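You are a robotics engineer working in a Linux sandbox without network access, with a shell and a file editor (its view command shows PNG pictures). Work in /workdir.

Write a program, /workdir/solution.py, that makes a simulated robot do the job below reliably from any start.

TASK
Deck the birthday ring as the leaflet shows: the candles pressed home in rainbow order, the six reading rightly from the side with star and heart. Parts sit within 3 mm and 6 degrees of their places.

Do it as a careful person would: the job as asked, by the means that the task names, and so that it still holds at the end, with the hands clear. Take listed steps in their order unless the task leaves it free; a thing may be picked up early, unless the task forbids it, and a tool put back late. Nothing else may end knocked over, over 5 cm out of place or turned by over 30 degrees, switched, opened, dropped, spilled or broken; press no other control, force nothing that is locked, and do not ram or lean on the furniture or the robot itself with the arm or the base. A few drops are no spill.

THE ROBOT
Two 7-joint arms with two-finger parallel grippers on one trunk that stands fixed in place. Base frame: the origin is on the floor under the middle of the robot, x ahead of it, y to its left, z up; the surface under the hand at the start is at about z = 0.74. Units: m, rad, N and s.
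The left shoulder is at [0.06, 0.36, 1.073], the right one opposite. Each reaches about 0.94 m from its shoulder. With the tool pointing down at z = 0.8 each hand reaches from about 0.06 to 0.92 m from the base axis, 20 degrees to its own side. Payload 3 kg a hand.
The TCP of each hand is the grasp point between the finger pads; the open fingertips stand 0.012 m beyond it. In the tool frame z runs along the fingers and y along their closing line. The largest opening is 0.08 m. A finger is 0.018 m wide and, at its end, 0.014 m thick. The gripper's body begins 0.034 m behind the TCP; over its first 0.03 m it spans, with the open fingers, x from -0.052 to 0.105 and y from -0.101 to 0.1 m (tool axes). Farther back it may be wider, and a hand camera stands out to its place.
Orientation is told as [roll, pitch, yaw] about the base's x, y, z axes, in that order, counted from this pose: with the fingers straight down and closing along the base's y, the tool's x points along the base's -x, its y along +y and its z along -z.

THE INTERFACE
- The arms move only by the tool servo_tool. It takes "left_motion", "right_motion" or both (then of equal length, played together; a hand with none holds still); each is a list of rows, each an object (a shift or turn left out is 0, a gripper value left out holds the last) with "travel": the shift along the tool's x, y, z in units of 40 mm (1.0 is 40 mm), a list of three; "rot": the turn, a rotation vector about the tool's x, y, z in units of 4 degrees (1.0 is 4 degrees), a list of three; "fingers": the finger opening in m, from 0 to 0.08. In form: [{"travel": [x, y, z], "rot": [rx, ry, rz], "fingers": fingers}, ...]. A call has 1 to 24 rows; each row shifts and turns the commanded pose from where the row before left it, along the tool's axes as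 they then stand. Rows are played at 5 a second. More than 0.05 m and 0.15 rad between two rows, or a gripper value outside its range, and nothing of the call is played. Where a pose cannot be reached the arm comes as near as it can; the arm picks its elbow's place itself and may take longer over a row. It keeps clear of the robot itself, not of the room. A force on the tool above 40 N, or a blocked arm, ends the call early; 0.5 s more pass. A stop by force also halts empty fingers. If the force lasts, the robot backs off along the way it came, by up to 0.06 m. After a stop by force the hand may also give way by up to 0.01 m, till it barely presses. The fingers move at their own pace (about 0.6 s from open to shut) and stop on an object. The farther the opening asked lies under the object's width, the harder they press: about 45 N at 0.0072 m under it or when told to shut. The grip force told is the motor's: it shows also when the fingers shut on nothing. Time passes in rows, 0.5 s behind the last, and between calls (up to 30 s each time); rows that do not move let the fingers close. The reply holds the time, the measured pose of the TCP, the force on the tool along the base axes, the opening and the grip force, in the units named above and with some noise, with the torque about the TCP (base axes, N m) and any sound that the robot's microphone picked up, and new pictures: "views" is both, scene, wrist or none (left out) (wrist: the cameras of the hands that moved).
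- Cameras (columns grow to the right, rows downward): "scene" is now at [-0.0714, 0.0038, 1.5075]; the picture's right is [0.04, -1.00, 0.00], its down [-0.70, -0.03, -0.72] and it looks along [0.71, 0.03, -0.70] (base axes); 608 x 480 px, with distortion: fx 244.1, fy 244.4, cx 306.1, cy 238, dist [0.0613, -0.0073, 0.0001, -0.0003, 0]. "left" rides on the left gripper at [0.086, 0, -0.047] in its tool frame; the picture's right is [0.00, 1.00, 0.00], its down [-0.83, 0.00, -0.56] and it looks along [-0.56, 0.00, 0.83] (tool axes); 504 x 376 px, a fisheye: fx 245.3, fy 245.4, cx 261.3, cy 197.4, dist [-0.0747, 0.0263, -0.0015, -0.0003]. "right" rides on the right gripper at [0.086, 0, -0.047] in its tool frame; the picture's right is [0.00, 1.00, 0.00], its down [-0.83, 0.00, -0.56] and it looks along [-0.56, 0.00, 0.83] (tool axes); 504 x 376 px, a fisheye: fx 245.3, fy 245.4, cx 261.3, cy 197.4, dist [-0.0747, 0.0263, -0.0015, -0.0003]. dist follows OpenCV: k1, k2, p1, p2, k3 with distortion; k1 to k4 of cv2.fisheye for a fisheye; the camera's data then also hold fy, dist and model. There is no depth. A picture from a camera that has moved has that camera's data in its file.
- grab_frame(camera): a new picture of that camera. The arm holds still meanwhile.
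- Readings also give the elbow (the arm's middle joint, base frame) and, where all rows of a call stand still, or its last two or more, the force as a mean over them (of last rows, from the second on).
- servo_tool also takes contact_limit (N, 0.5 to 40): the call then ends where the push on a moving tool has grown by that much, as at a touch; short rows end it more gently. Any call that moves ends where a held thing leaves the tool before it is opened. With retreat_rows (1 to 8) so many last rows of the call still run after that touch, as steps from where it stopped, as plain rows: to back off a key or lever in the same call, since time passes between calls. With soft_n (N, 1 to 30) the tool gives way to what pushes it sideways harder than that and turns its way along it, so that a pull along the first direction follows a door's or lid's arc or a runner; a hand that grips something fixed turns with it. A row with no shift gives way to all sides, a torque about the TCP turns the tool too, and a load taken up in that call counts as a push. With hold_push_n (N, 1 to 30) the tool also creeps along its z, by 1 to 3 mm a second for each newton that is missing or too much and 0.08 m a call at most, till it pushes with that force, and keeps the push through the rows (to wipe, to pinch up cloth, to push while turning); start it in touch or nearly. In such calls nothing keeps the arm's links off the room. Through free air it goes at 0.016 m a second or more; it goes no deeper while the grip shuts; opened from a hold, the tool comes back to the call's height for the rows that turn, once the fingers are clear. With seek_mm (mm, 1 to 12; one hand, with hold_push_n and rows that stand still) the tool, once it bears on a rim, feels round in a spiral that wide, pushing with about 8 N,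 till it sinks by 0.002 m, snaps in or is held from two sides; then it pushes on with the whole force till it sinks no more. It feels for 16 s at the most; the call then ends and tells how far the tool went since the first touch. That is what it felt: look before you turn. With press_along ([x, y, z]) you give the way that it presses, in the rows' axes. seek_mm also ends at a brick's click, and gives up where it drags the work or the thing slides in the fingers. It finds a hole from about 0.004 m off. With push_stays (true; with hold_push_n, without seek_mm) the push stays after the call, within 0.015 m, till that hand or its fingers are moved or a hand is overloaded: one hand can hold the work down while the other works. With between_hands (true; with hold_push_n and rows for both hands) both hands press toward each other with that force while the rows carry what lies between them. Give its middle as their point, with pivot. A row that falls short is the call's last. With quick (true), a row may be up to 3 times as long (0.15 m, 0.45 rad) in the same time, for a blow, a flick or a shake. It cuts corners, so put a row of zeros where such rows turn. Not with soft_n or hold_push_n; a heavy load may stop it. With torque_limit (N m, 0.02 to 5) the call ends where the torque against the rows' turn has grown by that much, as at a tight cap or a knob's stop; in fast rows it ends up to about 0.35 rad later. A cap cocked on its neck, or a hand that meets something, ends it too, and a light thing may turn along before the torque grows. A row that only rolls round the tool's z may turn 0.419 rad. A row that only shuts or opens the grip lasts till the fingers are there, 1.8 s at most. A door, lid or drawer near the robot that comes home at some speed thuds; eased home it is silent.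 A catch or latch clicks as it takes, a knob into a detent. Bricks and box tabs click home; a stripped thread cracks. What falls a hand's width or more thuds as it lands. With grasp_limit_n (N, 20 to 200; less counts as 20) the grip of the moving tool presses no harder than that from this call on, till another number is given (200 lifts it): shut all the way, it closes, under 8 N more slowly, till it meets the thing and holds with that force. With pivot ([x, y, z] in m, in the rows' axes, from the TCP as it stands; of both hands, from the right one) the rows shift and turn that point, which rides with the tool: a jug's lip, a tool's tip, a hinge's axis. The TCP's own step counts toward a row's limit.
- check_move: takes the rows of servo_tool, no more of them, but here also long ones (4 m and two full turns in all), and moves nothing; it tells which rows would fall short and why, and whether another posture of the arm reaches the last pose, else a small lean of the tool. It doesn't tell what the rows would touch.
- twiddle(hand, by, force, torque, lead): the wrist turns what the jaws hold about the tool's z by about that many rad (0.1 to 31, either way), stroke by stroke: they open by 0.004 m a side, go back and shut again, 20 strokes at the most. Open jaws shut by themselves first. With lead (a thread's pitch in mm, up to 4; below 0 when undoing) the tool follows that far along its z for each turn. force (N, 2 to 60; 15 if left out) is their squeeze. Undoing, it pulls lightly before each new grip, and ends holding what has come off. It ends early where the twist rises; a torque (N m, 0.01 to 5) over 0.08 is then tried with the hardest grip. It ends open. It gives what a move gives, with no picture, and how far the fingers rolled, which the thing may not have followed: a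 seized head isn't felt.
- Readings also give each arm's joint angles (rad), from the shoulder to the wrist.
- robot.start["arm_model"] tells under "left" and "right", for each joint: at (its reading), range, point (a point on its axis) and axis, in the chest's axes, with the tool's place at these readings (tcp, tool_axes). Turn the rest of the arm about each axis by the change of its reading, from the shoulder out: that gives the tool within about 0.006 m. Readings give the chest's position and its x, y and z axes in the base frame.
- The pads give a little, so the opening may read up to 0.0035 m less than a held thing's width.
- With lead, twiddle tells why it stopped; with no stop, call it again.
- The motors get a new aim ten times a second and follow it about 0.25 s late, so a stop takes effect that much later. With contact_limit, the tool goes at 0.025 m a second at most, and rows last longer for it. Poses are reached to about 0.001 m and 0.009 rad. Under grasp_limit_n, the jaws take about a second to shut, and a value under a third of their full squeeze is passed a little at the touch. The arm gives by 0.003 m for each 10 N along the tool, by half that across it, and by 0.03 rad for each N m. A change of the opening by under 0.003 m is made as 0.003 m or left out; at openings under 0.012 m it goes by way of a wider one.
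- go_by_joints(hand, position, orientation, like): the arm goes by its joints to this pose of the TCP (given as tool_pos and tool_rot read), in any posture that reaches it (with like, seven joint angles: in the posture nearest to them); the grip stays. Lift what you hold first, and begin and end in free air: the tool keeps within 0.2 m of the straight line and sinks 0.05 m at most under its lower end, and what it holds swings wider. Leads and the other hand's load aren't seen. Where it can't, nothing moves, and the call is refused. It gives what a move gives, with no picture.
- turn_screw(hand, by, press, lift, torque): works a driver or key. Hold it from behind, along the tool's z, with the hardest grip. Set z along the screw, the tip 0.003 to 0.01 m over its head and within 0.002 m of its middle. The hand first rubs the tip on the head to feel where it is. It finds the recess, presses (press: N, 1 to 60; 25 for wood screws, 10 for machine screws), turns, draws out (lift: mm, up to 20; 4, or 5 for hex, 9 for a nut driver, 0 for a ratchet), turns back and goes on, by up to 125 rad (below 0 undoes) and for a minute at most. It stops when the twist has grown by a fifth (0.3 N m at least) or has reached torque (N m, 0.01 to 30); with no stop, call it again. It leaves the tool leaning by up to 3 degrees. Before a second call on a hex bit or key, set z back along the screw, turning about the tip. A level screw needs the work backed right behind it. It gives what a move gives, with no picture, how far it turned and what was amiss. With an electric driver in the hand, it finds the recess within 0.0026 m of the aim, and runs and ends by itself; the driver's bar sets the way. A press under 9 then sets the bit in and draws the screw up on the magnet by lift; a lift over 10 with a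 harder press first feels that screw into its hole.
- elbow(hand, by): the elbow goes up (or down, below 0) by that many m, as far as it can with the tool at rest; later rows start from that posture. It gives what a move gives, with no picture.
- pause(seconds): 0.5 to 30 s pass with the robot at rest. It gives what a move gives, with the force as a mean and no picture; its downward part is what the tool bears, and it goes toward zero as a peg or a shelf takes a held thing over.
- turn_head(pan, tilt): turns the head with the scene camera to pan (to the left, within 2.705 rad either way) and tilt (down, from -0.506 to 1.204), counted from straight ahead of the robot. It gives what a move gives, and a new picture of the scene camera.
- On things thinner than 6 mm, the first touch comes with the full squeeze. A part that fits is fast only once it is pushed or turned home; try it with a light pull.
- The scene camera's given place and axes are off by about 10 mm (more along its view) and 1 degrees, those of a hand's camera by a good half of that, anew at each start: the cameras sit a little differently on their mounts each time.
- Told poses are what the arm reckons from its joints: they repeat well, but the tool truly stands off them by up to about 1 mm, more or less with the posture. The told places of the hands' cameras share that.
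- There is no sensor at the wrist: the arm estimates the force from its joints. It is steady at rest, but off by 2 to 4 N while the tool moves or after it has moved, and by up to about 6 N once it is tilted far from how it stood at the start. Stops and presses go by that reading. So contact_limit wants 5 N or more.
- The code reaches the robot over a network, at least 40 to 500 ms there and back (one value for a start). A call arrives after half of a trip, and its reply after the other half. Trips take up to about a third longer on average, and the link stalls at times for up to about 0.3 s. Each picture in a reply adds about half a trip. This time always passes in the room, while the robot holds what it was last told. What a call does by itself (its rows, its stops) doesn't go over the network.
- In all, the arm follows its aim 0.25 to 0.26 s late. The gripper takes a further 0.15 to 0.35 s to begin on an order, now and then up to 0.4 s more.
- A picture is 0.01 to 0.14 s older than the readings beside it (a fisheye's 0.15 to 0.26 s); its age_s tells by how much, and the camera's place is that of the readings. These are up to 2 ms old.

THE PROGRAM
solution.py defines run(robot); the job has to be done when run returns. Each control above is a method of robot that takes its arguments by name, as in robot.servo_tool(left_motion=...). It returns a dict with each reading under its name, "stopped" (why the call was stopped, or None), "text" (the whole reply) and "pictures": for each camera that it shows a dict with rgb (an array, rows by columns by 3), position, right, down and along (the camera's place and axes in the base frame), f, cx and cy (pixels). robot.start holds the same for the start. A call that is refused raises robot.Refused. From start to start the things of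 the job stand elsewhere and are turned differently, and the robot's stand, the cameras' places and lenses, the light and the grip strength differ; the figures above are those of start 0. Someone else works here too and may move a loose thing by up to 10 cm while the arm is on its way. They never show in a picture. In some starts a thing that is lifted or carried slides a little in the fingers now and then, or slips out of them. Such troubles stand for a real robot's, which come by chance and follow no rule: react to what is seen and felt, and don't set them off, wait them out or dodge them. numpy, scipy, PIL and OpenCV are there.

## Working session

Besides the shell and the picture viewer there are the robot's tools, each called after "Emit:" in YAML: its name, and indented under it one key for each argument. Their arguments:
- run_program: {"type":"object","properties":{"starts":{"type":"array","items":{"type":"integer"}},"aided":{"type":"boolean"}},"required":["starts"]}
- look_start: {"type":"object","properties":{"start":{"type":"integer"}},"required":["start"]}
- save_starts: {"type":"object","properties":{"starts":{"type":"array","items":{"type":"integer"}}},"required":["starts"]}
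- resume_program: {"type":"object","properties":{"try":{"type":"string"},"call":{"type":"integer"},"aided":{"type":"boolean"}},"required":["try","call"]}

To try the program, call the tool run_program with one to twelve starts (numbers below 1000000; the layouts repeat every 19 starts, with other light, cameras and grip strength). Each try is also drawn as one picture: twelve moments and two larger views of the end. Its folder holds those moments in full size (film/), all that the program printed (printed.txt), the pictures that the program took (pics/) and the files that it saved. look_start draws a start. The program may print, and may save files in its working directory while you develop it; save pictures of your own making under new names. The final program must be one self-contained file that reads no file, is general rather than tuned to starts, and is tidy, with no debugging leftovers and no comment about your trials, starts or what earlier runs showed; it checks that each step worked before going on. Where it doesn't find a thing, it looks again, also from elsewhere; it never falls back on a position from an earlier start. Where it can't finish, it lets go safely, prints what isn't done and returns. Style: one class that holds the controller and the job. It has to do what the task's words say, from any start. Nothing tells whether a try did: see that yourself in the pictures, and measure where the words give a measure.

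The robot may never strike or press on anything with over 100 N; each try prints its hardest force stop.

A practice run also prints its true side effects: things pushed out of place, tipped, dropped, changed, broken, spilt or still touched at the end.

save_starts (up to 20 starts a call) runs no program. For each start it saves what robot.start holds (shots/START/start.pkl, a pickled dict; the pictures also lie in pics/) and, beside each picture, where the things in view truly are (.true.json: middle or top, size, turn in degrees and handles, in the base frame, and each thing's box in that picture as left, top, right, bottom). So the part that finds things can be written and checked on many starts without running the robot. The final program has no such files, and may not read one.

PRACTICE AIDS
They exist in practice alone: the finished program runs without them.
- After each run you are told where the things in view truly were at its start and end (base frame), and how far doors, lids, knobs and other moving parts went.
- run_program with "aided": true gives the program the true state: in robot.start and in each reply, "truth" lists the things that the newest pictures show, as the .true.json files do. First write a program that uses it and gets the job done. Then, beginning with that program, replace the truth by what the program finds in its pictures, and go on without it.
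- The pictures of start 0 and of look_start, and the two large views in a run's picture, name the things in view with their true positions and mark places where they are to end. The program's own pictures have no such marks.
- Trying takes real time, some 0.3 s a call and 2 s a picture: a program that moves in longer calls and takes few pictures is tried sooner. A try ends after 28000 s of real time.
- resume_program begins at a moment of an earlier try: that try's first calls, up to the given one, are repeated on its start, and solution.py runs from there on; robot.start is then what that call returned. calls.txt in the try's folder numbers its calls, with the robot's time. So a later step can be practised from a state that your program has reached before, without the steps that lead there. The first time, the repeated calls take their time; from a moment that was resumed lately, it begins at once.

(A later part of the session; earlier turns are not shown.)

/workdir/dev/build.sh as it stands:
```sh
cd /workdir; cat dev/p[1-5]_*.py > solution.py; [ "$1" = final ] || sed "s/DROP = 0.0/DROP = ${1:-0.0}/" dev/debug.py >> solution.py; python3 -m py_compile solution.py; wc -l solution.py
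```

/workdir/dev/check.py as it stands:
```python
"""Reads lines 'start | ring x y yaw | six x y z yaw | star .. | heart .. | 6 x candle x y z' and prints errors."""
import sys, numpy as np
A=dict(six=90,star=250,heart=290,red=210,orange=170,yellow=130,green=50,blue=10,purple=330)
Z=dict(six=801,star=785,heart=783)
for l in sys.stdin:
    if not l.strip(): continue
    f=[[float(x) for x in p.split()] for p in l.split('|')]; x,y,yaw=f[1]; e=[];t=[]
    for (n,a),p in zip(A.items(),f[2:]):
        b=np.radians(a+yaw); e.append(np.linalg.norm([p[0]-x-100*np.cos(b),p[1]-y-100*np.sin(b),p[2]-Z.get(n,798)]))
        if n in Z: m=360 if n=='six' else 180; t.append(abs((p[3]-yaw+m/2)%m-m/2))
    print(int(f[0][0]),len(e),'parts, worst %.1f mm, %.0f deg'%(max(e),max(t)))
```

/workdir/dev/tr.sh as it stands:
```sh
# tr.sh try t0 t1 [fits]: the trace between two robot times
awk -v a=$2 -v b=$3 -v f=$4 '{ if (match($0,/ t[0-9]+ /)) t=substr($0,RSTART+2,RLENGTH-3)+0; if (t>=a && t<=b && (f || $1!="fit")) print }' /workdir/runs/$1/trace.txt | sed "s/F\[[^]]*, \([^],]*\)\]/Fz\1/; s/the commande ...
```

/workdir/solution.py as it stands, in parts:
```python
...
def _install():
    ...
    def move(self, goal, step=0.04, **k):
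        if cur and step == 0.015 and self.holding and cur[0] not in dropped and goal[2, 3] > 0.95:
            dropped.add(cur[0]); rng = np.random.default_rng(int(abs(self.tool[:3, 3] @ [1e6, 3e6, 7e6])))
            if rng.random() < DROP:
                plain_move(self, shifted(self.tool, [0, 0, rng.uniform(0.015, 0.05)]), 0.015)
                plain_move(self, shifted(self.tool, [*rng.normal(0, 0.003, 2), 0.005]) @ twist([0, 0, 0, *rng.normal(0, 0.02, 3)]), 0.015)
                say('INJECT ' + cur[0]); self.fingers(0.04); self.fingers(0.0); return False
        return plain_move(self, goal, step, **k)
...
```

Emit:
run_program:
  starts: [2048,2012,2075,2016,2037,2055,2077]

```text
start 2048: the program ran to its end; ended at 419 s after 231 calls; force stops 0; side effects: none; picture: runs/029_start2048/film.png
truly, at the start (base frame, m): birthday ring middle [0.643, 0.002, 0.753], turned -162.0 degrees; number six middle [0.726, 0.337, 0.801], turned -12.0 degrees; wooden star middle [0.715, 0.288, 0.785], turned -12.0 degrees; wooden heart middle [0.737, 0.386, 0.783], turned -12.0 degrees; birthday candle middle [0.773, -0.256, 0.797], turned -68.0 degrees; birthday candle middle [0.736, -0.325, 0.797], turned -68.0 degrees; birthday candle middle [0.698, -0.233, 0.797], turned -68.0 degrees; birthday candle middle [0.792, -0.302, 0.797], turned -68.0 degrees; birthday candle middle [0.717, -0.279, 0.797], turned -68.0 degrees; birthday candle middle [0.754, -0.21, 0.797], turned -68.0 degrees; candle block middle [0.745, -0.268, 0.754], turned -68.0 degrees; figure holder middle [0.726, 0.337, 0.753], turned -102.0 degrees; leaflet middle [0.946, 0.079, 0.873], turned -96.0 degrees
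truly, at the end (base frame, m): birthday ring middle [0.643, 0.002, 0.753], turned -162.0 degrees; number six middle [0.674, -0.092, 0.801], turned -162.0 degrees; wooden star middle [0.645, 0.102, 0.785], turned 18.0 degrees; wooden heart middle [0.58, 0.08, 0.783], turned 18.0 degrees; birthday candle middle [0.709, 0.077, 0.798], turned -48.0 degrees; birthday candle middle [0.742, 0.017, 0.798], turned -32.0 degrees; birthday candle middle [0.728, -0.05, 0.798], turned 41.0 degrees; birthday candle middle [0.606, -0.091, 0.798], turned -19.0 degrees; birthday candle middle [0.555, -0.045, 0.798], turned -33.0 degrees; birthday candle middle [0.545, 0.022, 0.798], turned -19.0 degrees
The ring is decked.
cpu 15 s

start 2012: the program ran to its end; ended at 409 s after 230 calls; force stops 0; side effects: none; picture: runs/029_start2012/film.png
truly, at the start (base frame, m): birthday ring middle [0.601, -0.065, 0.753], turned -106.0 degrees; number six middle [0.678, 0.225, 0.801], turned -29.0 degrees; wooden star middle [0.654, 0.182, 0.785], turned -29.0 degrees; wooden heart middle [0.703, 0.269, 0.783], turned -29.0 degrees; birthday candle middle [0.66, -0.394, 0.797], turned -116.0 degrees; birthday candle middle [0.584, -0.412, 0.797], turned -116.0 degrees; birthday candle middle [0.628, -0.323, 0.797], turned -116.0 degrees; birthday candle middle [0.638, -0.439, 0.797], turned -116.0 degrees; birthday candle middle [0.606, -0.368, 0.797], turned -116.0 degrees; birthday candle middle [0.682, -0.349, 0.797], turned -116.0 degrees; figure holder middle [0.678, 0.225, 0.753], turned -119.0 degrees; candle block middle [0.633, -0.381, 0.754], turned -116.0 degrees; leaflet middle [0.905, -0.005, 0.873], turned -93.0 degrees
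truly, at the end (base frame, m): birthday ring middle [0.601, -0.066, 0.753], turned -106.0 degrees; number six middle [0.698, -0.092, 0.801], turned -106.0 degrees; wooden star middle [0.521, -0.007, 0.785], turned -105.0 degrees; wooden heart middle [0.501, -0.073, 0.783], turned -105.0 degrees; birthday candle middle [0.577, 0.031, 0.798], turned -117.0 degrees; birthday candle middle [0.645, 0.025, 0.798], turned -117.0 degrees; birthday candle middle [0.693, -0.024, 0.798], turned 18.0 degrees; birthday candle middle [0.658, -0.148, 0.798], turned -43.0 degrees; birthday candle middle [0.592, -0.165, 0.798], turned -88.0 degrees; birthday candle middle [0.53, -0.136, 0.798], turned -102.0 degrees; card game middle [0.34, 0.8, 0.749], turned 4.0 degrees; raisin box middle [0.48, 0.82, 0.749], turned -10.0 degrees; candle block middle [0.633, -0.381, 0.754], turned -116.0 degrees
The ring is decked.
cpu 15 s

start 2075: the program ran to its end; ended at 480 s after 244 calls; force stops 0; side effects: none; picture: runs/029_start2075/film.png
truly, at the start (base frame, m): birthday ring middle [0.739, -0.052, 0.753], turned -169.0 degrees; number six middle [0.8, 0.221, 0.801], turned -17.0 degrees; wooden star middle [0.786, 0.173, 0.785], turned -17.0 degrees; wooden heart middle [0.815, 0.269, 0.783], turned -17.0 degrees; birthday candle middle [0.777, -0.357, 0.797], turned -110.0 degrees; birthday candle middle [0.703, -0.383, 0.797], turned -110.0 degrees; birthday candle middle [0.737, -0.289, 0.797], turned -110.0 degrees; birthday candle middle [0.759, -0.404, 0.797], turned -110.0 degrees; birthday candle middle [0.72, -0.336, 0.797], turned -110.0 degrees; birthday candle middle [0.794, -0.31, 0.797], turned -110.0 degrees; figure holder middle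 [0.8, 0.221, 0.753], turned -107.0 degrees
truly, at the end (base frame, m): birthday ring middle [0.739, -0.051, 0.753], turned -169.0 degrees; number six middle [0.758, -0.149, 0.801], turned -168.0 degrees; wooden star middle [0.753, 0.048, 0.785], turned 11.0 degrees; wooden heart middle [0.686, 0.034, 0.783], turned 12.0 degrees; birthday candle middle [0.814, 0.015, 0.798], turned -114.0 degrees; birthday candle middle [0.839, -0.049, 0.798], turned -98.0 degrees; birthday candle middle [0.817, -0.114, 0.798], turned -82.0 degrees; birthday candle middle [0.691, -0.139, 0.798], turned -98.0 degrees; birthday candle middle [0.645, -0.088, 0.798], turned -85.0 degrees; birthday candle middle [0.644, -0.019, 0.798], turned -84.0 degrees; card game middle [0.49, 0.8, 0.749], turned 4.0 degrees
The ring is decked.
cpu 17 s

start 2016: the program ran to its end; ended at 480 s after 230 calls; force stops 0; side effects: none; picture: runs/029_start2016/film.png
truly, at the start (base frame, m): birthday ring middle [0.56, 0.1, 0.753], turned -98.0 degrees; number six middle [0.641, 0.389, 0.801], turned -26.0 degrees; wooden star middle [0.62, 0.344, 0.785], turned -26.0 degrees; wooden heart middle [0.663, 0.434, 0.783], turned -26.0 degrees; birthday candle middle [0.609, -0.171, 0.797], turned -72.0 degrees; birthday candle middle [0.567, -0.237, 0.797], turned -72.0 degrees; birthday candle middle [0.536, -0.142, 0.797], turned -72.0 degrees; birthday candle middle [0.624, -0.219, 0.797], turned -72.0 degrees; birthday candle middle [0.552, -0.19, 0.797], turned -72.0 degrees; birthday candle middle [0.593, -0.124, 0.797], turned -72.0 degrees; candle block middle [0.58, -0.18, 0.754], turned -72.0 degrees; figure holder middle [0.641, 0.389, 0.753], turned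 -116.0 degrees; leaflet middle [0.891, 0.125, 0.873], turned -85.0 degrees
truly, at the end (base frame, m): birthday ring middle [0.56, 0.1, 0.753], turned -98.0 degrees; number six middle [0.66, 0.086, 0.801], turned -98.0 degrees; wooden star middle [0.472, 0.147, 0.785], turned -98.0 degrees; wooden heart middle [0.462, 0.079, 0.783], turned -98.0 degrees; birthday candle middle [0.523, 0.193, 0.798], turned -50.0 degrees; birthday candle middle [0.591, 0.195, 0.798], turned -94.0 degrees; birthday candle middle [0.645, 0.153, 0.798], turned -140.0 degrees; birthday candle middle [0.627, 0.026, 0.798], turned -35.0 degrees; birthday candle middle [0.564, 0.0, 0.798], turned -81.0 degrees; birthday candle middle [0.499, 0.021, 0.798], turned -35.0 degrees; figure holder middle [0.641, 0.389, 0.753], turned -116.0 degrees
The ring is decked.
cpu 16 s

start 2037: the program ran to its end; ended at 455 s after 256 calls; force stops 0; side effects: none; picture: runs/029_start2037/film.png
truly, at the start (base frame, m): birthday ring middle [0.739, -0.052, 0.753], turned -169.0 degrees; number six middle [0.8, 0.221, 0.801], turned -17.0 degrees; wooden star middle [0.786, 0.173, 0.785], turned -17.0 degrees; wooden heart middle [0.815, 0.269, 0.783], turned -17.0 degrees; birthday candle middle [0.777, -0.357, 0.797], turned -110.0 degrees; birthday candle middle [0.703, -0.383, 0.797], turned -110.0 degrees; birthday candle middle [0.737, -0.289, 0.797], turned -110.0 degrees; birthday candle middle [0.759, -0.404, 0.797], turned -110.0 degrees; birthday candle middle [0.72, -0.336, 0.797], turned -110.0 degrees; birthday candle middle [0.794, -0.31, 0.797], turned -110.0 degrees; candle block middle [0.748, -0.346, 0.754], turned -110.0 degrees; card game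 middle [0.49, 0.8, 0.749], turned 4.0 degrees
truly, at the end (base frame, m): birthday ring middle [0.739, -0.052, 0.753], turned -168.0 degrees; number six middle [0.759, -0.15, 0.801], turned -168.0 degrees; wooden star middle [0.752, 0.047, 0.785], turned 12.0 degrees; wooden heart middle [0.686, 0.033, 0.783], turned 12.0 degrees; birthday candle middle [0.813, 0.014, 0.798], turned -98.0 degrees; birthday candle middle [0.838, -0.049, 0.798], turned -98.0 degrees; birthday candle middle [0.817, -0.114, 0.798], turned -81.0 degrees; birthday candle middle [0.691, -0.14, 0.798], turned -98.0 degrees; birthday candle middle [0.646, -0.09, 0.798], turned -84.0 degrees; birthday candle middle [0.644, -0.021, 0.798], turned -84.0 degrees; card game middle [0.49, 0.8, 0.749], turned 4.0 degrees
The ring is decked.
cpu 17 s

start 2055: the program ran to its end; ended at 464 s after 241 calls; force stops 0; side effects: none; picture: runs/029_start2055/film.png
truly, at the start (base frame, m): birthday ring middle [0.551, -0.005, 0.753], turned 92.0 degrees; number six middle [0.547, 0.25, 0.801], turned -24.0 degrees; wooden star middle [0.527, 0.204, 0.785], turned -24.0 degrees; wooden heart middle [0.566, 0.296, 0.783], turned -24.0 degrees; birthday candle middle [0.636, -0.327, 0.797], turned -111.0 degrees; birthday candle middle [0.561, -0.351, 0.797], turned -111.0 degrees; birthday candle middle [0.598, -0.258, 0.797], turned -111.0 degrees; birthday candle middle [0.617, -0.373, 0.797], turned -111.0 degrees; birthday candle middle [0.58, -0.305, 0.797], turned -111.0 degrees; birthday candle middle [0.654, -0.28, 0.797], turned -111.0 degrees; candle block middle [0.608, -0.316, 0.754], turned -111.0 degrees; figure holder middle [0.547, 0.25, 0.753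], turned -114.0 degrees; leaflet middle [0.859, -0.056, 0.873], turned -87.0 degrees
truly, at the end (base frame, m): birthday ring middle [0.551, -0.006, 0.753], turned 92.0 degrees; number six middle [0.451, -0.009, 0.801], turned 92.0 degrees; wooden star middle [0.646, -0.037, 0.785], turned -88.0 degrees; wooden heart middle [0.644, 0.031, 0.783], turned -88.0 degrees; birthday candle middle [0.604, -0.091, 0.798], turned -34.0 degrees; birthday candle middle [0.537, -0.105, 0.798], turned -80.0 degrees; birthday candle middle [0.477, -0.072, 0.798], turned -64.0 degrees; birthday candle middle [0.473, 0.056, 0.798], turned -110.0 degrees; birthday candle middle [0.531, 0.092, 0.798], turned -124.0 degrees; birthday candle middle [0.599, 0.082, 0.798], turned -95.0 degrees; card game middle [0.34, 0.85, 0.749], turned 4.0 degrees
! transfer heart t369
The ring is decked.
cpu 16 s

start 2077: the program ran to its end; ended at 480 s after 266 calls; force stops 0; side effects: none; picture: runs/029_start2077/film.png
truly, at the start (base frame, m): birthday ring middle [0.637, -0.118, 0.753], turned 90.0 degrees; number six middle [0.556, 0.172, 0.801], turned 2.0 degrees; wooden star middle [0.558, 0.122, 0.785], turned 2.0 degrees; wooden heart middle [0.555, 0.222, 0.783], turned 2.0 degrees; birthday candle middle [0.577, -0.359, 0.797], turned -62.0 degrees; birthday candle middle [0.547, -0.431, 0.797], turned -62.0 degrees; birthday candle middle [0.501, -0.342, 0.797], turned -62.0 degrees; birthday candle middle [0.6, -0.403, 0.797], turned -62.0 degrees; birthday candle middle [0.524, -0.387, 0.797], turned -62.0 degrees; birthday candle middle [0.554, -0.315, 0.797], turned -62.0 degrees; candle block middle [0.551, -0.373, 0.754], turned -62.0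 degrees; figure holder middle [0.556, 0.172, 0.753], turned -88.0 degrees; leaflet middle [0.911, 0.024, 0.873], turned -94.0 degrees
truly, at the end (base frame, m): birthday ring middle [0.636, -0.118, 0.753], turned 90.0 degrees; number six middle [0.536, -0.117, 0.801], turned 90.0 degrees; wooden star middle [0.731, -0.153, 0.785], turned 90.0 degrees; wooden heart middle [0.731, -0.085, 0.783], turned 89.0 degrees; birthday candle middle [0.686, -0.205, 0.798], turned 12.0 degrees; birthday candle middle [0.619, -0.216, 0.798], turned -15.0 degrees; birthday candle middle [0.56, -0.182, 0.798], turned 13.0 degrees; birthday candle middle [0.56, -0.053, 0.798], turned -32.0 degrees; birthday candle middle [0.62, -0.02, 0.798], turned -47.0 degrees; birthday candle middle [0.687, -0.032, 0.798], turned -47.0 degrees; card game middle [0.34, 0.8, 0.749], turned 4.0 degrees; candle block middle [0.551, -0.373, 0.754], turned -62.0 degrees; raisin box middle [0.48, 0.82, 0.749], turned -10.0 degrees
! transfer orange t236
! transfer orange t267
The ring is decked.
cpu 17 s
```

```bash
cd /workdir && python3 dev/summ.py '029*'; python3 dev/check.py <<'E'
2048|643 2 -162|674 -92 801 -162|645 102 785 18|580 80 783 18|709 77 798|742 17 798|728 -50 798|606 -91 798|555 -45 798|545 22 798
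2012|601 -66 -106|698 -92 801 -106|521 -7 785 -105|501 -73 783 -105|577 31 798|645 25 798|693 -24 798|658 -148 798|592 -165 798|530 -136 798
2075|739 -51 -169|758 -149 801 -168|753 48 785 11|686 34 783 12|814 15 798|839 -49 798|817 -114 798|691 -139 798|645 -88 798|644 -19 798
2016|560 100 -98|660 86 801 -98|472 147 785 -98|462 79 783 -98|523 193 798|591 195 798|645 153 798|627 26 798|564 0 798|499 21 798
2037|739 -52 -168|759 -150 801 -168|752 47 785 12|686 33 783 12|813 14 798|838 -49 798|817 -114 798|691 -140 798|646 -90 798|644 -21 798
2055|551 -6 92|451 -9 801 92|646 -37 785 -88|644 31 783 -88|604 -91 798|537 -105 798|477 -72 798|473 56 798|531 92 798|599 82 798
2077|636 -118 90|536 -117 801 90|731 -153 785 90|731 -85 783 89|686 -205 798|619 -216 798|560 -182 798|560 -53 798|620 -20 798|687 -32 798
E
for r in runs/02[49]_*; do echo -n "${r#runs/} "; awk '/^ *note/{ if ($3+0<m||!m) {m=$3+0;n=$2} } /fit ring/{ } END{print "min note",n,m}' $r/trace.txt; done
grep -h "short\|reach" runs/02[49]_*/trace.txt | cut -c1-220 | head; sh dev/tr.sh 029_start2077 215 275 | cut -c1-160
```

```text
029_start2012 six:l2 gre:r1* ?yellow yel:r1* blu:r1* ora:r1* pur:r1* red:r1* hea:l1 sta:l3
029_start2016 six:l1 gre:r1* yel:l1* blu:r1* ora:l1* pur:l1* red:l1* hea:l1 sta:l1
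029_start2037 six:l1>heart six:r1 gre:r1* yel:r1* ora:r1* blu:r1* red:r1* pur:r1* hea:l1 sta:l1
029_start2048 six:l1 gre:r1* yel:r1* blu:r1* ora:r1* pur:r1* red:r1* hea:l1 sta:l1
029_start2055 six:r1 gre:r1* yel:r1* blu:r1* ora:r1* pur:r1* red:r1* hea:l1(slid14)B! hea:l1 sta:l1
029_start2075 six:l1>heart six:r1 gre:r1* yel:r1* ora:r1* blu:r1* red:r1* pur:r1* hea:l2 sta:l1
029_start2077 six:r1 gre:r1* yel:r1* blu:r1* ora:r0DROPB! ora:r1(slid20)B! ora:r1* pur:r1* red:r1* hea:r1 sta:r1
2048 9 parts, worst 1.6 mm, 0 deg
2012 9 parts, worst 1.8 mm, 1 deg
2075 9 parts, worst 1.7 mm, 1 deg
2016 9 parts, worst 1.0 mm, 0 deg
2037 9 parts, worst 1.1 mm, 0 deg
2055 9 parts, worst 1.1 mm, 0 deg
2077 9 parts, worst 1.6 mm, 1 deg
024_start1001 min note six 1.21
024_start1002 min note star 1.22
024_start1003 min note star 1.11
024_start1004 min note six 1.19
024_start1005 min note six 1.16
024_start1006 min note star 0.89
024_start1007 min note star 0.92
024_start1008 min note six 1.14
024_start1009 min note star 1.15
024_start1010 min note star 1.2
029_start2012 min note six 1.17
029_start2016 min note six 1.13
029_start2037 min note six 1.1
029_start2048 min note star 1.17
029_start2055 min note six 1.05
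029_start2075 min note star 1.13
029_start2077 min note star 0.9
 ~4 r <618.5 -18.7 875.7 y179.7 l0.5> Fz-0.9 w0.0318 t216 
 ~1 r <618.7 -18.7 876.1 y179.7 l0.5> Fz-0.3 w0.0318 t216 pic36 
 shows_seated blue -> True
transfer blue -> True
plan orange -> plan(right orange 0.1 <0.0 0.0 72.0 y165.0 l0.0>)
TRANSFER orange plan(right orange 0.1 <0.0 0.0 72.0 y165.0 l0.0>)
 PICK orange plan(right orange 0.1 <0.0 0.0 72.0 y165.0 l0.0>)
 ~17 r <546.3 -430.6 878.1 y165.0 l0.4> Fz0.8 w0.0318 t221 
 ~1 r <546.3 -430.8 877.9 y165.0 l0.4> Fz0.4 w0.0318 t222 pic37 
 note orange 1.51 <546.4 -431.0 750.2 y0.0 l0.1> axis 
 ~1 r <546.3 -430.8 875.7 y165.0 l0.4> Fz1.8 w0.0318 t223 
 ~11 r <546.7 -431.2 822.3 y164.9 l0.2> Fz0.0 w0.0318 t226 c8 
 ~3 r <546.7 -431.2 822.5 y164.9 l0.2> Fz0.8 w0.0149 t228 {'grasp_limit_n': 200} 
 ~1 r <546.7 -431.2 822.5 y164.9 l0.2> Fz0.7 w0.0149 t228 pic38 
 ~4 r <546.5 -431.0 842.4 y164.9 l0.2> Fz-0.7 w0.0149 t230 
 ~8 r <545.9 -431.2 917.1 y164.9 l0.2> Fz0.0 w0.0000 t232 stopped in row 6 (right hand): the held thing left the tool; 
 ~1 r <545.9 -431.3 917.1 y164.9 l0.2> Fz0.2 w0.0000 t233 pic39 
 held <-0.7 0.0 72.1 y165.0 l0.2> moved None
 SET_DOWN orange <547.5 -431.2 750.4 y-0.1 l0.1> 0.032
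 ~3 r <545.9 -431.3 917.1 y164.9 l0.2> Fz0.3 w0.0320 t235 
 ~1 r <545.9 -431.3 917.1 y164.9 l0.2> Fz0.2 w0.0320 t236 
 set_down orange -> None
 pick orange -> False
transfer orange -> False
FIND [orange] [[0.548, -0.431, 0.75],[0.546, -0.431, 0.917]]
 ~7 r <520.3 -400.9 959.9 y131.7 l0.3> Fz-2.1 w0.0798 t238 
 ~1 r <520.5 -401.1 960.0 y131.9 l0.2> Fz-2.1 w0.0798 t238 pic40 
 ~12 r <513.9 -453.0 960.1 y-148.2 l0.1> Fz-0.6 w0.0798 t242 
 ~1 r <513.7 -452.7 960.1 y-148.4 l0.1> Fz0.0 w0.0798 t243 pic41 
 note red 1.66 <576.9 -358.7 749.9 y0.0 l0.0> axis 
 note purple 1.58 <553.6 -314.3 750.0 y0.0 l0.1> axis 
 note orange 1.48 <546.4 -431.3 749.9 y0.0 l0.1> axis 
find -> True
plan orange -> plan(right orange 0.1 <0.0 0.0 72.0 y165.0 l0.0>)
TRANSFER orange plan(right orange 0.1 <0.0 0.0 72.0 y165.0 l0.0>)
 PICK orange plan(right orange 0.1 <0.0 0.0 72.0 y165.0 l0.0>)
 ~10 r <546.7 -430.5 875.0 y164.9 l0.1> Fz0.7 w0.0325 t246 
 ~1 r <546.3 -430.4 875.7 y164.9 l0.1> Fz1.6 w0.0325 t247 pic42 
 note orange 1.51 <546.4 -431.1 750.1 y-0.0 l0.1> axis 
 ~11 r <546.8 -431.2 822.1 y164.9 l0.1> Fz0.3 w0.0325 t250 c8 
 ~3 r <546.8 -431.2 822.2 y164.9 l0.1> Fz0.4 w0.0147 t252 {'grasp_limit_n': 200} 
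 ~1 r <546.8 -431.2 822.2 y164.9 l0.1> Fz0.3 w0.0147 t253 pic43 
 ~3 r <546.6 -431.1 843.3 y164.9 l0.1> Fz-0.5 w0.0138 t254 
 ~8 r <546.4 -430.5 960.2 y165.0 l0.1> Fz-1.8 w0.0138 t256 
 ~1 r <546.7 -430.5 960.0 y164.9 l0.1> Fz-1.4 w0.0138 t257 pic44 
 held <0.3 0.0 92.2 y165.0 l0.2> moved 0.02023
 SET_DOWN orange <547.6 -431.7 750.1 y-0.1 l0.2> 0.032
 ~3 r <547.5 -432.2 884.1 y164.9 l0.1> Fz-1.0 w0.0138 t260 
 LOWER 
 ~3 r <547.6 -432.3 863.2 y165.0 l0.4> Fz-0.3 w0.0138 t261 
 ~10 r <547.7 -432.2 844.7 y165.0 l0.4> Fz-1.2 w0.0138 t264 c8 
 lower -> True
 ~3 r <547.7 -432.2 844.6 y165.0 l0.4> Fz-1.1 w0.0317 t266 
 ~3 r <546.9 -431.2 876.5 y165.1 l0.4> Fz-2.0 w0.0317 t267 
 set_down orange -> None
 pick orange -> False
transfer orange -> False
FIND [orange] [[0.548, -0.432, 0.75],[0.547, -0.431, 0.876]]
 ~8 r <521.7 -401.4 959.6 y131.5 l0.2> Fz-0.3 w0.0798 t270 
 ~1 r <521.8 -401.5 959.6 y131.7 l0.2> Fz0.0 w0.0798 t270 pic45 
 ~13 r <512.9 -452.5 959.8 y-148.2 l0.3> Fz0.4 w0.0798 t274 
 ~1 r <512.9 -452.6 959.8 y-148.4 l0.3> Fz0.3 w0.0798 t275 pic46 
 note red 1.68 <576.9 -358.9 750.0 y-0.0 l0.0> axis 
 note purple 1.58 <553.5 -314.6 750.2 y0.0 l0.0> axis 
 note orange 1.49 <546.9 -431.2 749.8 y-0.0 l0.1> axis 
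find -> True
plan orange -> plan(right orange 0.1 <0.0 0.0 72.0 y165.0 l0.0>)
TRANSFER orange plan(right orange 0.1 <0.0 0.0 72.0 y165.0 l0.0>)
 PICK orange plan(right orange 0.1 <0.0 0.0 72.0 y165.0 l0.0>)
```

```bash
cd /workdir && python3 dev/summ.py '00[6-9]*' '01*' | grep -i "DROP\|THUD\|NOPLAN\|None" | cut -c1-230
```

```text
013_start8 six:l1 gre:r1* yel:r1* ora:r0DROPB! ora:r1* blu:r1* red:r1* pur:r1* sta:l1 hea:l1
013_start14 six:l1(slid4)! NOPLAN:six
015_start14 six:l24BDROP! gre:r1* yel:r1* blu:r1* ora:r1* pur:r1* red:r1* sta:l1 hea:l2
```

```bash
cd /workdir && python3 dev/summ.py '00[6-9]*' '01*' | grep "!\|slid" | cut -c1-200; grep -l "left the tool" runs/0[01]*/trace.txt runs/0[01]*/calls.txt 2>/dev/null | head -20
```

```text
010_start2 six:l1 gre:r1* yel:l2(slid3)* blu:r1* ora:l1(slid7)* pur:l4* red:l5(slid3)* hea:l1 sta:l1
012_start11 six:l1 gre:r1* yel:l1* blu:l0(slid22)B! blu:l1* ora:r1* pur:l1* red:r1* hea:l1 sta:l1
013_start1 six:l1 gre:r1>red gre:l1* yel:l1* blu:l1* ora:l1* pur:l1* red:r1* hea:l0! hea:l0(slid9)B! hea:l1 sta:l0! sta:l0! sta:l0! sta:l0! sta:l0! sta:l0! sta:l0! sta:l0! sta:l0! sta:l0! sta:l0! sta:
013_start4 six:l1>heart six:r1 gre:r1* yel:r1* ora:r1* blu:r1* red:r0(slid23)B! red:r1* pur:r1* hea:l1 sta:l1
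013_start8 six:l1 gre:r1* yel:r1* ora:r0DROPB! ora:r1* blu:r1* red:r1* pur:r1* sta:l1 hea:l1
013_start14 six:l1(slid4)! NOPLAN:six
015_start1 ?six six:l10F40!
015_start14 six:l24BDROP! gre:r1* yel:r1* blu:r1* ora:r1* pur:r1* red:r1* sta:l1 hea:l2
runs/013_start8/trace.txt
runs/015_start14/trace.txt
```

```bash
cd /workdir && sh dev/build.sh 0.5 && sed -i "s/if rng.random() < DROP:/if rng.random() < (0.9 if cur[0] in FIGURES else 0.15):/" solution.py && grep -n "rng.random() <" solution.py
```

```text
1549 solution.py
1518:            if rng.random() < (0.9 if cur[0] in FIGURES else 0.15):
```

Emit:
run_program:
  starts: [13,17,3,9,11,18]
  aided: true

```text
start 13: the program ran to its end; ended at 813 s after 351 calls; force stops 0; side effects: none; picture: runs/030_start13/film.png
truly, at the start (base frame, m): birthday ring middle [0.65, 0.002, 0.753], turned -97.0 degrees; number six middle [0.718, 0.332, 0.801], turned -40.0 degrees; wooden star middle [0.686, 0.293, 0.785], turned -40.0 degrees; wooden heart middle [0.75, 0.371, 0.783], turned -40.0 degrees; birthday candle middle [0.67, -0.262, 0.797], turned -84.0 degrees; birthday candle middle [0.616, -0.318, 0.797], turned -84.0 degrees; birthday candle middle [0.606, -0.219, 0.797], turned -84.0 degrees; birthday candle middle [0.676, -0.312, 0.797], turned -84.0 degrees; birthday candle middle [0.611, -0.268, 0.797], turned -84.0 degrees; birthday candle middle [0.665, -0.212, 0.797], turned -84.0 degrees; candle block middle [0.641, -0.265, 0.754], turned -84.0 degrees; figure holder middle [0.718, 0.332, 0.753], turned -130.0 degrees; leaflet middle [0.961, 0.096, 0.873], turned -86.0 degrees
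truly, at the end (base frame, m): birthday ring middle [0.65, 0.002, 0.753], turned -97.0 degrees; number six middle [0.749, -0.01, 0.801], turned -97.0 degrees; wooden star middle [0.56, 0.046, 0.785], turned -96.0 degrees; wooden heart middle [0.553, -0.021, 0.783], turned -96.0 degrees; birthday candle middle [0.61, 0.094, 0.798], turned -91.0 degrees; birthday candle middle [0.679, 0.098, 0.798], turned -74.0 degrees; birthday candle middle [0.733, 0.057, 0.798], turned -151.0 degrees; birthday candle middle [0.719, -0.071, 0.798], turned 44.0 degrees; birthday candle middle [0.656, -0.098, 0.798], turned -77.0 degrees; birthday candle middle [0.59, -0.079, 0.798], turned -92.0 degrees
! transfer six t103
! transfer heart t466
! transfer heart t509
! transfer heart t549
! transfer heart t618
! transfer star t739
The ring is decked.
cpu 58 s

start 17: the program ran to its end; ended at 1138 s after 531 calls; force stops 0; side effects: none; picture: runs/030_start17/film.png
truly, at the start (base frame, m): birthday ring middle [0.601, -0.065, 0.753], turned -106.0 degrees; number six middle [0.678, 0.225, 0.801], turned -29.0 degrees; wooden star middle [0.654, 0.182, 0.785], turned -29.0 degrees; wooden heart middle [0.703, 0.269, 0.783], turned -29.0 degrees; birthday candle middle [0.66, -0.394, 0.797], turned -116.0 degrees; birthday candle middle [0.584, -0.412, 0.797], turned -116.0 degrees; birthday candle middle [0.628, -0.323, 0.797], turned -116.0 degrees; birthday candle middle [0.638, -0.439, 0.797], turned -116.0 degrees; birthday candle middle [0.606, -0.368, 0.797], turned -116.0 degrees; birthday candle middle [0.682, -0.349, 0.797], turned -116.0 degrees; figure holder middle [0.678, 0.225, 0.753], turned -119.0 degrees; leaflet middle [0.905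, -0.005, 0.873], turned -93.0 degrees; candle block middle [0.633, -0.381, 0.754], turned -116.0 degrees
truly, at the end (base frame, m): birthday ring middle [0.601, -0.065, 0.753], turned -106.0 degrees; number six middle [0.697, -0.092, 0.801], turned -106.0 degrees; wooden star middle [0.448, 0.276, 0.744], turned 90.0 degrees; wooden heart middle [0.501, -0.072, 0.783], turned 73.0 degrees; birthday candle middle [0.577, 0.032, 0.798], turned -117.0 degrees; birthday candle middle [0.645, 0.025, 0.798], turned -118.0 degrees; birthday candle middle [0.692, -0.024, 0.798], turned 17.0 degrees; birthday candle middle [0.657, -0.148, 0.798], turned -42.0 degrees; birthday candle middle [0.59, -0.165, 0.798], turned -88.0 degrees; birthday candle middle [0.529, -0.135, 0.798], turned -39.0 degrees; card game middle [0.34, 0.8, 0.749], turned 4.0 degrees; raisin box middle [0.48, 0.82, 0.749], turned -10.0 degrees; candle block middle [0.633, -0.381, 0.754], turned -116.0 degrees
! transfer six t89
! transfer purple t314
! transfer purple t376
! transfer heart t516
! transfer heart t583
! transfer star t679
! transfer star t743
! transfer star t786
! transfer star t828
! transfer star t871
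! transfer star t912
! transfer star t953
! transfer star t995
Not at its place: star.
cpu 145 s

start 3: the program ran to its end; ended at 617 s after 337 calls; force stops 0; side effects: none; picture: runs/030_start3/film.png
truly, at the start (base frame, m): birthday ring middle [0.551, -0.005, 0.753], turned 92.0 degrees; number six middle [0.547, 0.25, 0.801], turned -24.0 degrees; wooden star middle [0.527, 0.204, 0.785], turned -24.0 degrees; wooden heart middle [0.566, 0.296, 0.783], turned -24.0 degrees; birthday candle middle [0.636, -0.327, 0.797], turned -111.0 degrees; birthday candle middle [0.561, -0.351, 0.797], turned -111.0 degrees; birthday candle middle [0.598, -0.258, 0.797], turned -111.0 degrees; birthday candle middle [0.617, -0.373, 0.797], turned -111.0 degrees; birthday candle middle [0.58, -0.305, 0.797], turned -111.0 degrees; birthday candle middle [0.654, -0.28, 0.797], turned -111.0 degrees; figure holder middle [0.547, 0.25, 0.753], turned -114.0 degrees; candle block middle [0.608, -0.316, 0.754], turned -111.0 degrees; leaflet middle [0.859, -0.056, 0.873], turned -87.0 degrees
truly, at the end (base frame, m): birthday ring middle [0.551, -0.006, 0.753], turned 92.0 degrees; number six middle [0.451, -0.009, 0.801], turned 92.0 degrees; wooden star middle [0.646, -0.037, 0.785], turned 92.0 degrees; wooden heart middle [0.643, 0.031, 0.783], turned -88.0 degrees; birthday candle middle [0.603, -0.091, 0.798], turned -36.0 degrees; birthday candle middle [0.536, -0.105, 0.798], turned -80.0 degrees; birthday candle middle [0.476, -0.072, 0.798], turned -64.0 degrees; birthday candle middle [0.472, 0.056, 0.798], turned -109.0 degrees; birthday candle middle [0.53, 0.092, 0.798], turned -124.0 degrees; birthday candle middle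 [0.598, 0.082, 0.798], turned -95.0 degrees; card game middle [0.34, 0.85, 0.749], turned 4.0 degrees
! transfer six t85
! transfer heart t371
! transfer star t438
! lower  t521
! transfer star t525
The ring is decked.
cpu 33 s

start 9: the program ran to its end; ended at 943 s after 452 calls; force stops 0; side effects: none; picture: runs/030_start9/film.png
truly, at the start (base frame, m): birthday ring middle [0.602, 0.073, 0.753], turned -87.0 degrees; number six middle [0.514, 0.326, 0.801], turned -17.0 degrees; wooden star middle [0.5, 0.278, 0.785], turned -17.0 degrees; wooden heart middle [0.528, 0.374, 0.783], turned -17.0 degrees; birthday candle middle [0.551, -0.208, 0.797], turned -121.0 degrees; birthday candle middle [0.473, -0.22, 0.797], turned -121.0 degrees; birthday candle middle [0.525, -0.135, 0.797], turned -121.0 degrees; birthday candle middle [0.525, -0.251, 0.797], turned -121.0 degrees; birthday candle middle [0.499, -0.177, 0.797], turned -121.0 degrees; birthday candle middle [0.577, -0.166, 0.797], turned -121.0 degrees; figure holder middle [0.514, 0.326, 0.753], turned -107.0 degrees; candle block middle [0.525, -0.193, 0.754], turned -121.0 degrees
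truly, at the end (base frame, m): birthday ring middle [0.603, 0.074, 0.753], turned -86.0 degrees; number six middle [0.703, 0.081, 0.801], turned -86.0 degrees; wooden star middle [0.506, 0.101, 0.785], turned -86.0 degrees; wooden heart middle [0.512, 0.032, 0.783], turned 94.0 degrees; birthday candle middle [0.547, 0.156, 0.798], turned -167.0 degrees; birthday candle middle [0.613, 0.173, 0.798], turned -136.0 degrees; birthday candle middle [0.675, 0.143, 0.798], turned -166.0 degrees; birthday candle middle [0.684, 0.015, 0.798], turned -88.0 degrees; birthday candle middle [0.628, -0.023, 0.798], turned 98.0 degrees; birthday candle middle [0.56, -0.016, 0.798], turned -101.0 degrees; figure holder middle [0.513, 0.326, 0.753], turned -107.0 degrees
! transfer green t126
! transfer green t173
! transfer green t238
! transfer yellow t355
! transfer blue t454
! transfer blue t525
! transfer heart t779
! transfer star t882
The ring is decked.
cpu 83 s

start 11: the program ran to its end; ended at 747 s after 380 calls; force stops 0; side effects: none; picture: runs/030_start11/film.png
truly, at the start (base frame, m): birthday ring middle [0.635, 0.073, 0.753], turned 89.0 degrees; number six middle [0.609, 0.376, 0.801], turned 12.0 degrees; wooden star middle [0.619, 0.327, 0.785], turned 12.0 degrees; wooden heart middle [0.598, 0.425, 0.783], turned 12.0 degrees; birthday candle middle [0.623, -0.203, 0.797], turned -72.0 degrees; birthday candle middle [0.581, -0.269, 0.797], turned -72.0 degrees; birthday candle middle [0.55, -0.173, 0.797], turned -72.0 degrees; birthday candle middle [0.638, -0.25, 0.797], turned -72.0 degrees; birthday candle middle [0.566, -0.221, 0.797], turned -72.0 degrees; birthday candle middle [0.607, -0.155, 0.797], turned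 -72.0 degrees; candle block middle [0.594, -0.212, 0.754], turned -72.0 degrees; figure holder middle [0.609, 0.376, 0.753], turned -78.0 degrees
truly, at the end (base frame, m): birthday ring middle [0.635, 0.074, 0.753], turned 89.0 degrees; number six middle [0.535, 0.075, 0.801], turned 89.0 degrees; wooden star middle [0.728, 0.037, 0.785], turned -91.0 degrees; wooden heart middle [0.73, 0.106, 0.783], turned -91.0 degrees; birthday candle middle [0.683, -0.014, 0.798], turned -12.0 degrees; birthday candle middle [0.616, -0.024, 0.798], turned -52.0 degrees; birthday candle middle [0.557, 0.011, 0.798], turned -43.0 degrees; birthday candle middle [0.559, 0.139, 0.798], turned -29.0 degrees; birthday candle middle [0.619, 0.172, 0.798], turned -57.0 degrees; birthday candle middle [0.686, 0.159, 0.798], turned -103.0 degrees; figure holder middle [0.609, 0.375, 0.753], turned -78.0 degrees
! transfer six t84
! transfer blue t233
! transfer orange t307
! transfer heart t452
! transfer star t522
! transfer star t586
! transfer star t623
! transfer star t685
The ring is decked.
cpu 58 s

start 18: the program ran to its end; ended at 550 s after 297 calls; force stops 0; side effects: none; picture: runs/030_start18/film.png
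truly, at the start (base frame, m): birthday ring middle [0.631, 0.065, 0.753], turned 124.0 degrees; number six middle [0.694, 0.362, 0.801], turned 23.0 degrees; wooden star middle [0.714, 0.316, 0.785], turned 23.0 degrees; wooden heart middle [0.674, 0.408, 0.783], turned 23.0 degrees; birthday candle middle [0.815, -0.204, 0.797], turned -87.0 degrees; birthday candle middle [0.758, -0.257, 0.797], turned -87.0 degrees; birthday candle middle [0.752, -0.157, 0.797], turned -87.0 degrees; birthday candle middle [0.818, -0.254, 0.797], turned -87.0 degrees; birthday candle middle [0.755, -0.207, 0.797], turned -87.0 degrees; birthday candle middle [0.812, -0.154, 0.797], turned -87.0 degrees; figure holder middle [0.694, 0.362, 0.753], turned -67.0 degrees; leaflet middle [0.945, 0.133, 0.873], turned -92.0 degrees
truly, at the end (base frame, m): birthday ring middle [0.631, 0.065, 0.753], turned 124.0 degrees; number six middle [0.547, 0.009, 0.801], turned 124.0 degrees; wooden star middle [0.727, 0.089, 0.785], turned -56.0 degrees; wooden heart middle [0.69, 0.145, 0.783], turned -56.0 degrees; birthday candle middle [0.72, 0.021, 0.798], turned -6.0 degrees; birthday candle middle [0.671, -0.027, 0.798], turned -36.0 degrees; birthday candle middle [0.603, -0.031, 0.798], turned -114.0 degrees; birthday candle middle [0.531, 0.075, 0.798], turned -85.0 degrees; birthday candle middle [0.561, 0.137, 0.798], turned -114.0 degrees; birthday candle middle [0.624, 0.165, 0.798], turned -144.0 degrees
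! transfer six t86
! transfer heart t391
! transfer heart t461
! transfer star t496
The ring is decked.
cpu 34 s
```

```bash
cd /workdir && python3 dev/summ.py '030*'; W=170 sh dev/tr.sh 030_start17 670 835 | grep -v '^ *~.*pic\|^ *~[0-9]* . <[^>]*> Fz[-0-9.]* w[0-9.]* t[0-9]* *$' | head -70
```

```text
030_start3 six:r0INJB! six:r1 gre:r1* yel:r1* blu:r1* ora:r1* pur:r1* red:r1* hea:l0INJB! hea:l1 sta:l0INJB! sta:l7>NoneB! sta:l1LLL
030_start9 six:l1 gre:r0INJB! gre:r0>NoneDROPB! gre:r1>NoneB! gre:r1 TOP* yel:l0! yel:l1* blu:r0INJB! blu:r1>NoneB! blu:r4* ora:l1* pur:r1* red:r1* hea:l0INJB! hea:l1 sta:l0INJB! sta:l1
030_start11 six:l0INJB! six:l1 gre:r1* yel:l1* blu:l1(slid20)B! blu:l1* ora:r0DROPB! ora:r1* pur:l1* red:r1* hea:l0INJB! hea:l1 sta:l0INJB! sta:l1>NoneB! sta:l0>None! sta:l1>NoneB! sta:l1
030_start13 six:l0INJB! six:l1 gre:r1* yel:l1* blu:r1* ora:r1* pur:r1* red:r1* hea:l0INJB! hea:l0>None! hea:l0>None! hea:l1>NoneB! hea:l1 sta:l0INJB! sta:l1
030_start17 six:l0INJB! six:l1 gre:r1* ?yellow yel:r1* blu:r1* ora:r1* pur:r0INJB! pur:r1>NoneB! pur:r1* red:r1* hea:l0INJB! hea:l1>NoneB! hea:l1 sta:l0INJB! sta:l1>NoneB! sta:l0>None! sta:l0>None! sta:l0>None! sta:l0>None! sta:l0>None! sta:l0>None!
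030_start18 six:l0INJB! six:l1 gre:r1* yel:r1* blu:r1* ora:r1* pur:r1* red:r1* hea:l0INJTHUDB! ?heart hea:l1! sta:l0INJB! sta:l1
 INJECT star
 held <0.3 0.4 55.6 y-0.0 l0.2> moved None
 SET_DOWN star <651.6 182.9 750.5 y148.0 l0.1> 0.032
 set_down star -> None
 pick star -> False
transfer star -> False
FIND [star] [[0.652, 0.183, 0.75],[0.644, 0.189, 0.877]]
 note star loose 1.46 <697.0 91.6 744.0 y120.8 l90.0> axis [0.859, 0.512, -0.0]
find -> True
plan star -> plan(left None 12.5 <-0.0 9.1 52.0 y0.0 l90.0>)
TRANSFER star plan(left None 12.5 <-0.0 9.1 52.0 y0.0 l90.0>)
 PICK star plan(left None 12.5 <-0.0 9.1 52.0 y0.0 l90.0>)
 note star 1.47 <697.1 91.7 744.0 y120.8 l90.0> axis [0.859, 0.512, -0.0]
 ~25 l <742.2 118.2 753.6 y176.6 l0.0> Fz-1.0 w0.0796 t722 c8 
 ~3 l <742.2 118.4 753.9 y176.4 l0.0> Fz-1.2 w0.0310 t725 {'grasp_limit_n': 20} 
 pick star -> True
 SET_DOWN star <414.0 270.0 744.0 y90.0 l90.0> 0.08
 LOWER 
 ~10 l <466.8 269.7 757.0 y145.3 l0.3> Fz-0.7 w0.0310 t739 c8 
 lower -> True
 set_down star -> None
transfer star -> False
FIND [star] [[0.414, 0.27, 0.744],[0.467, 0.27, 0.877]]
 ~16 l <348.8 297.7 960.4 y155.6 l14.1> Fz-0.3 w0.0800 t759 ["left hand out of reach, approached as far as the arm can: row 14 (row 14: the arm would meet the robot's bod
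 ~3 l <348.8 297.4 960.3 y155.5 l14.1> Fz-0.1 w0.0800 t760 ['left hand out of reach, approached as far as the arm can: row 1 (row 1: joint 4 at its end (1 is at the shoul
 ~3 l <347.7 297.9 960.4 y156.0 l14.1> Fz-0.1 w0.0800 t761 ['left hand out of reach, approached as far as the arm can: row 1 (row 1: joint 4 at its end (1 is at the shoul
 ~3 l <347.7 298.0 960.3 y156.0 l14.0> Fz-0.1 w0.0800 t762 ['left hand out of reach, approached as far as the arm can: row 1 (row 1: joint 4 at its end (1 is at the shoul
 ~3 l <347.7 298.0 960.3 y156.0 l14.0> Fz-0.1 w0.0800 t762 ['left hand out of reach, approached as far as the arm can: row 1 (row 1: joint 4 at its end (1 is at the shoul
 note star loose 1.34 <415.0 275.4 744.0 y-90.3 l90.0> axis [1.0, -0.006, -0.0]
find -> True
plan star -> plan(left None 8.4 <-0.0 -12.7 52.0 y-90.0 l45.0>)
TRANSFER star plan(left None 8.4 <-0.0 -12.7 52.0 y-90.0 l45.0>)
 PICK star plan(left None 8.4 <-0.0 -12.7 52.0 y-90.0 l45.0>)
 note star 1.51 <414.9 275.5 753.3 y-89.9 l98.3> axis [0.99, 0.005, -0.144]
 pick star -> False
transfer star -> False
FIND [star] [[0.415, 0.276, 0.753],[0.467, 0.276, 0.88]]
 ~16 l <348.4 296.9 960.3 y155.9 l14.4> Fz-1.3 w0.0800 t801 ["left hand out of reach, approached as far as the arm can: row 14 (row 14: the arm would meet the robot's bod
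 ~3 l <348.3 297.1 960.1 y155.8 l14.3> Fz-0.6 w0.0800 t802 ['left hand out of reach, approached as far as the arm can: row 1 (row 1: joint 4 at its end (1 is at the shoul
 ~3 l <348.2 297.1 960.0 y155.8 l14.3> Fz-0.7 w0.0800 t803 ['left hand out of reach, approached as far as the arm can: row 1 (row 1: joint 4 at its end (1 is at the shoul
 ~3 l <348.2 297.1 960.1 y155.8 l14.3> Fz-0.7 w0.0800 t804 ['left hand out of reach, approached as far as the arm can: row 1 (row 1: joint 4 at its end (1 is at the shoul
 ~3 l <348.2 297.2 960.1 y155.8 l14.3> Fz-0.6 w0.0800 t805 ['left hand out of reach, approached as far as the arm can: row 1 (row 1: joint 4 at its end (1 is at the shoul
 note star loose 1.37 <414.8 275.7 744.0 y-90.5 l90.0> axis [1.0, -0.008, -0.0]
find -> True
plan star -> plan(left None 9.4 <-0.0 -12.7 52.0 y-90.0 l45.0>)
TRANSFER star plan(left None 9.4 <-0.0 -12.7 52.0 y-90.0 l45.0>)
 PICK star plan(left None 9.4 <-0.0 -12.7 52.0 y-90.0 l45.0>)
 note star 1.50 <414.6 275.6 752.5 y-90.1 l96.6> axis [0.993, 0.003, -0.115]
 pick star -> False
transfer star -> False
FIND [star] [[0.415, 0.276, 0.753],[0.467, 0.275, 0.88]]
```

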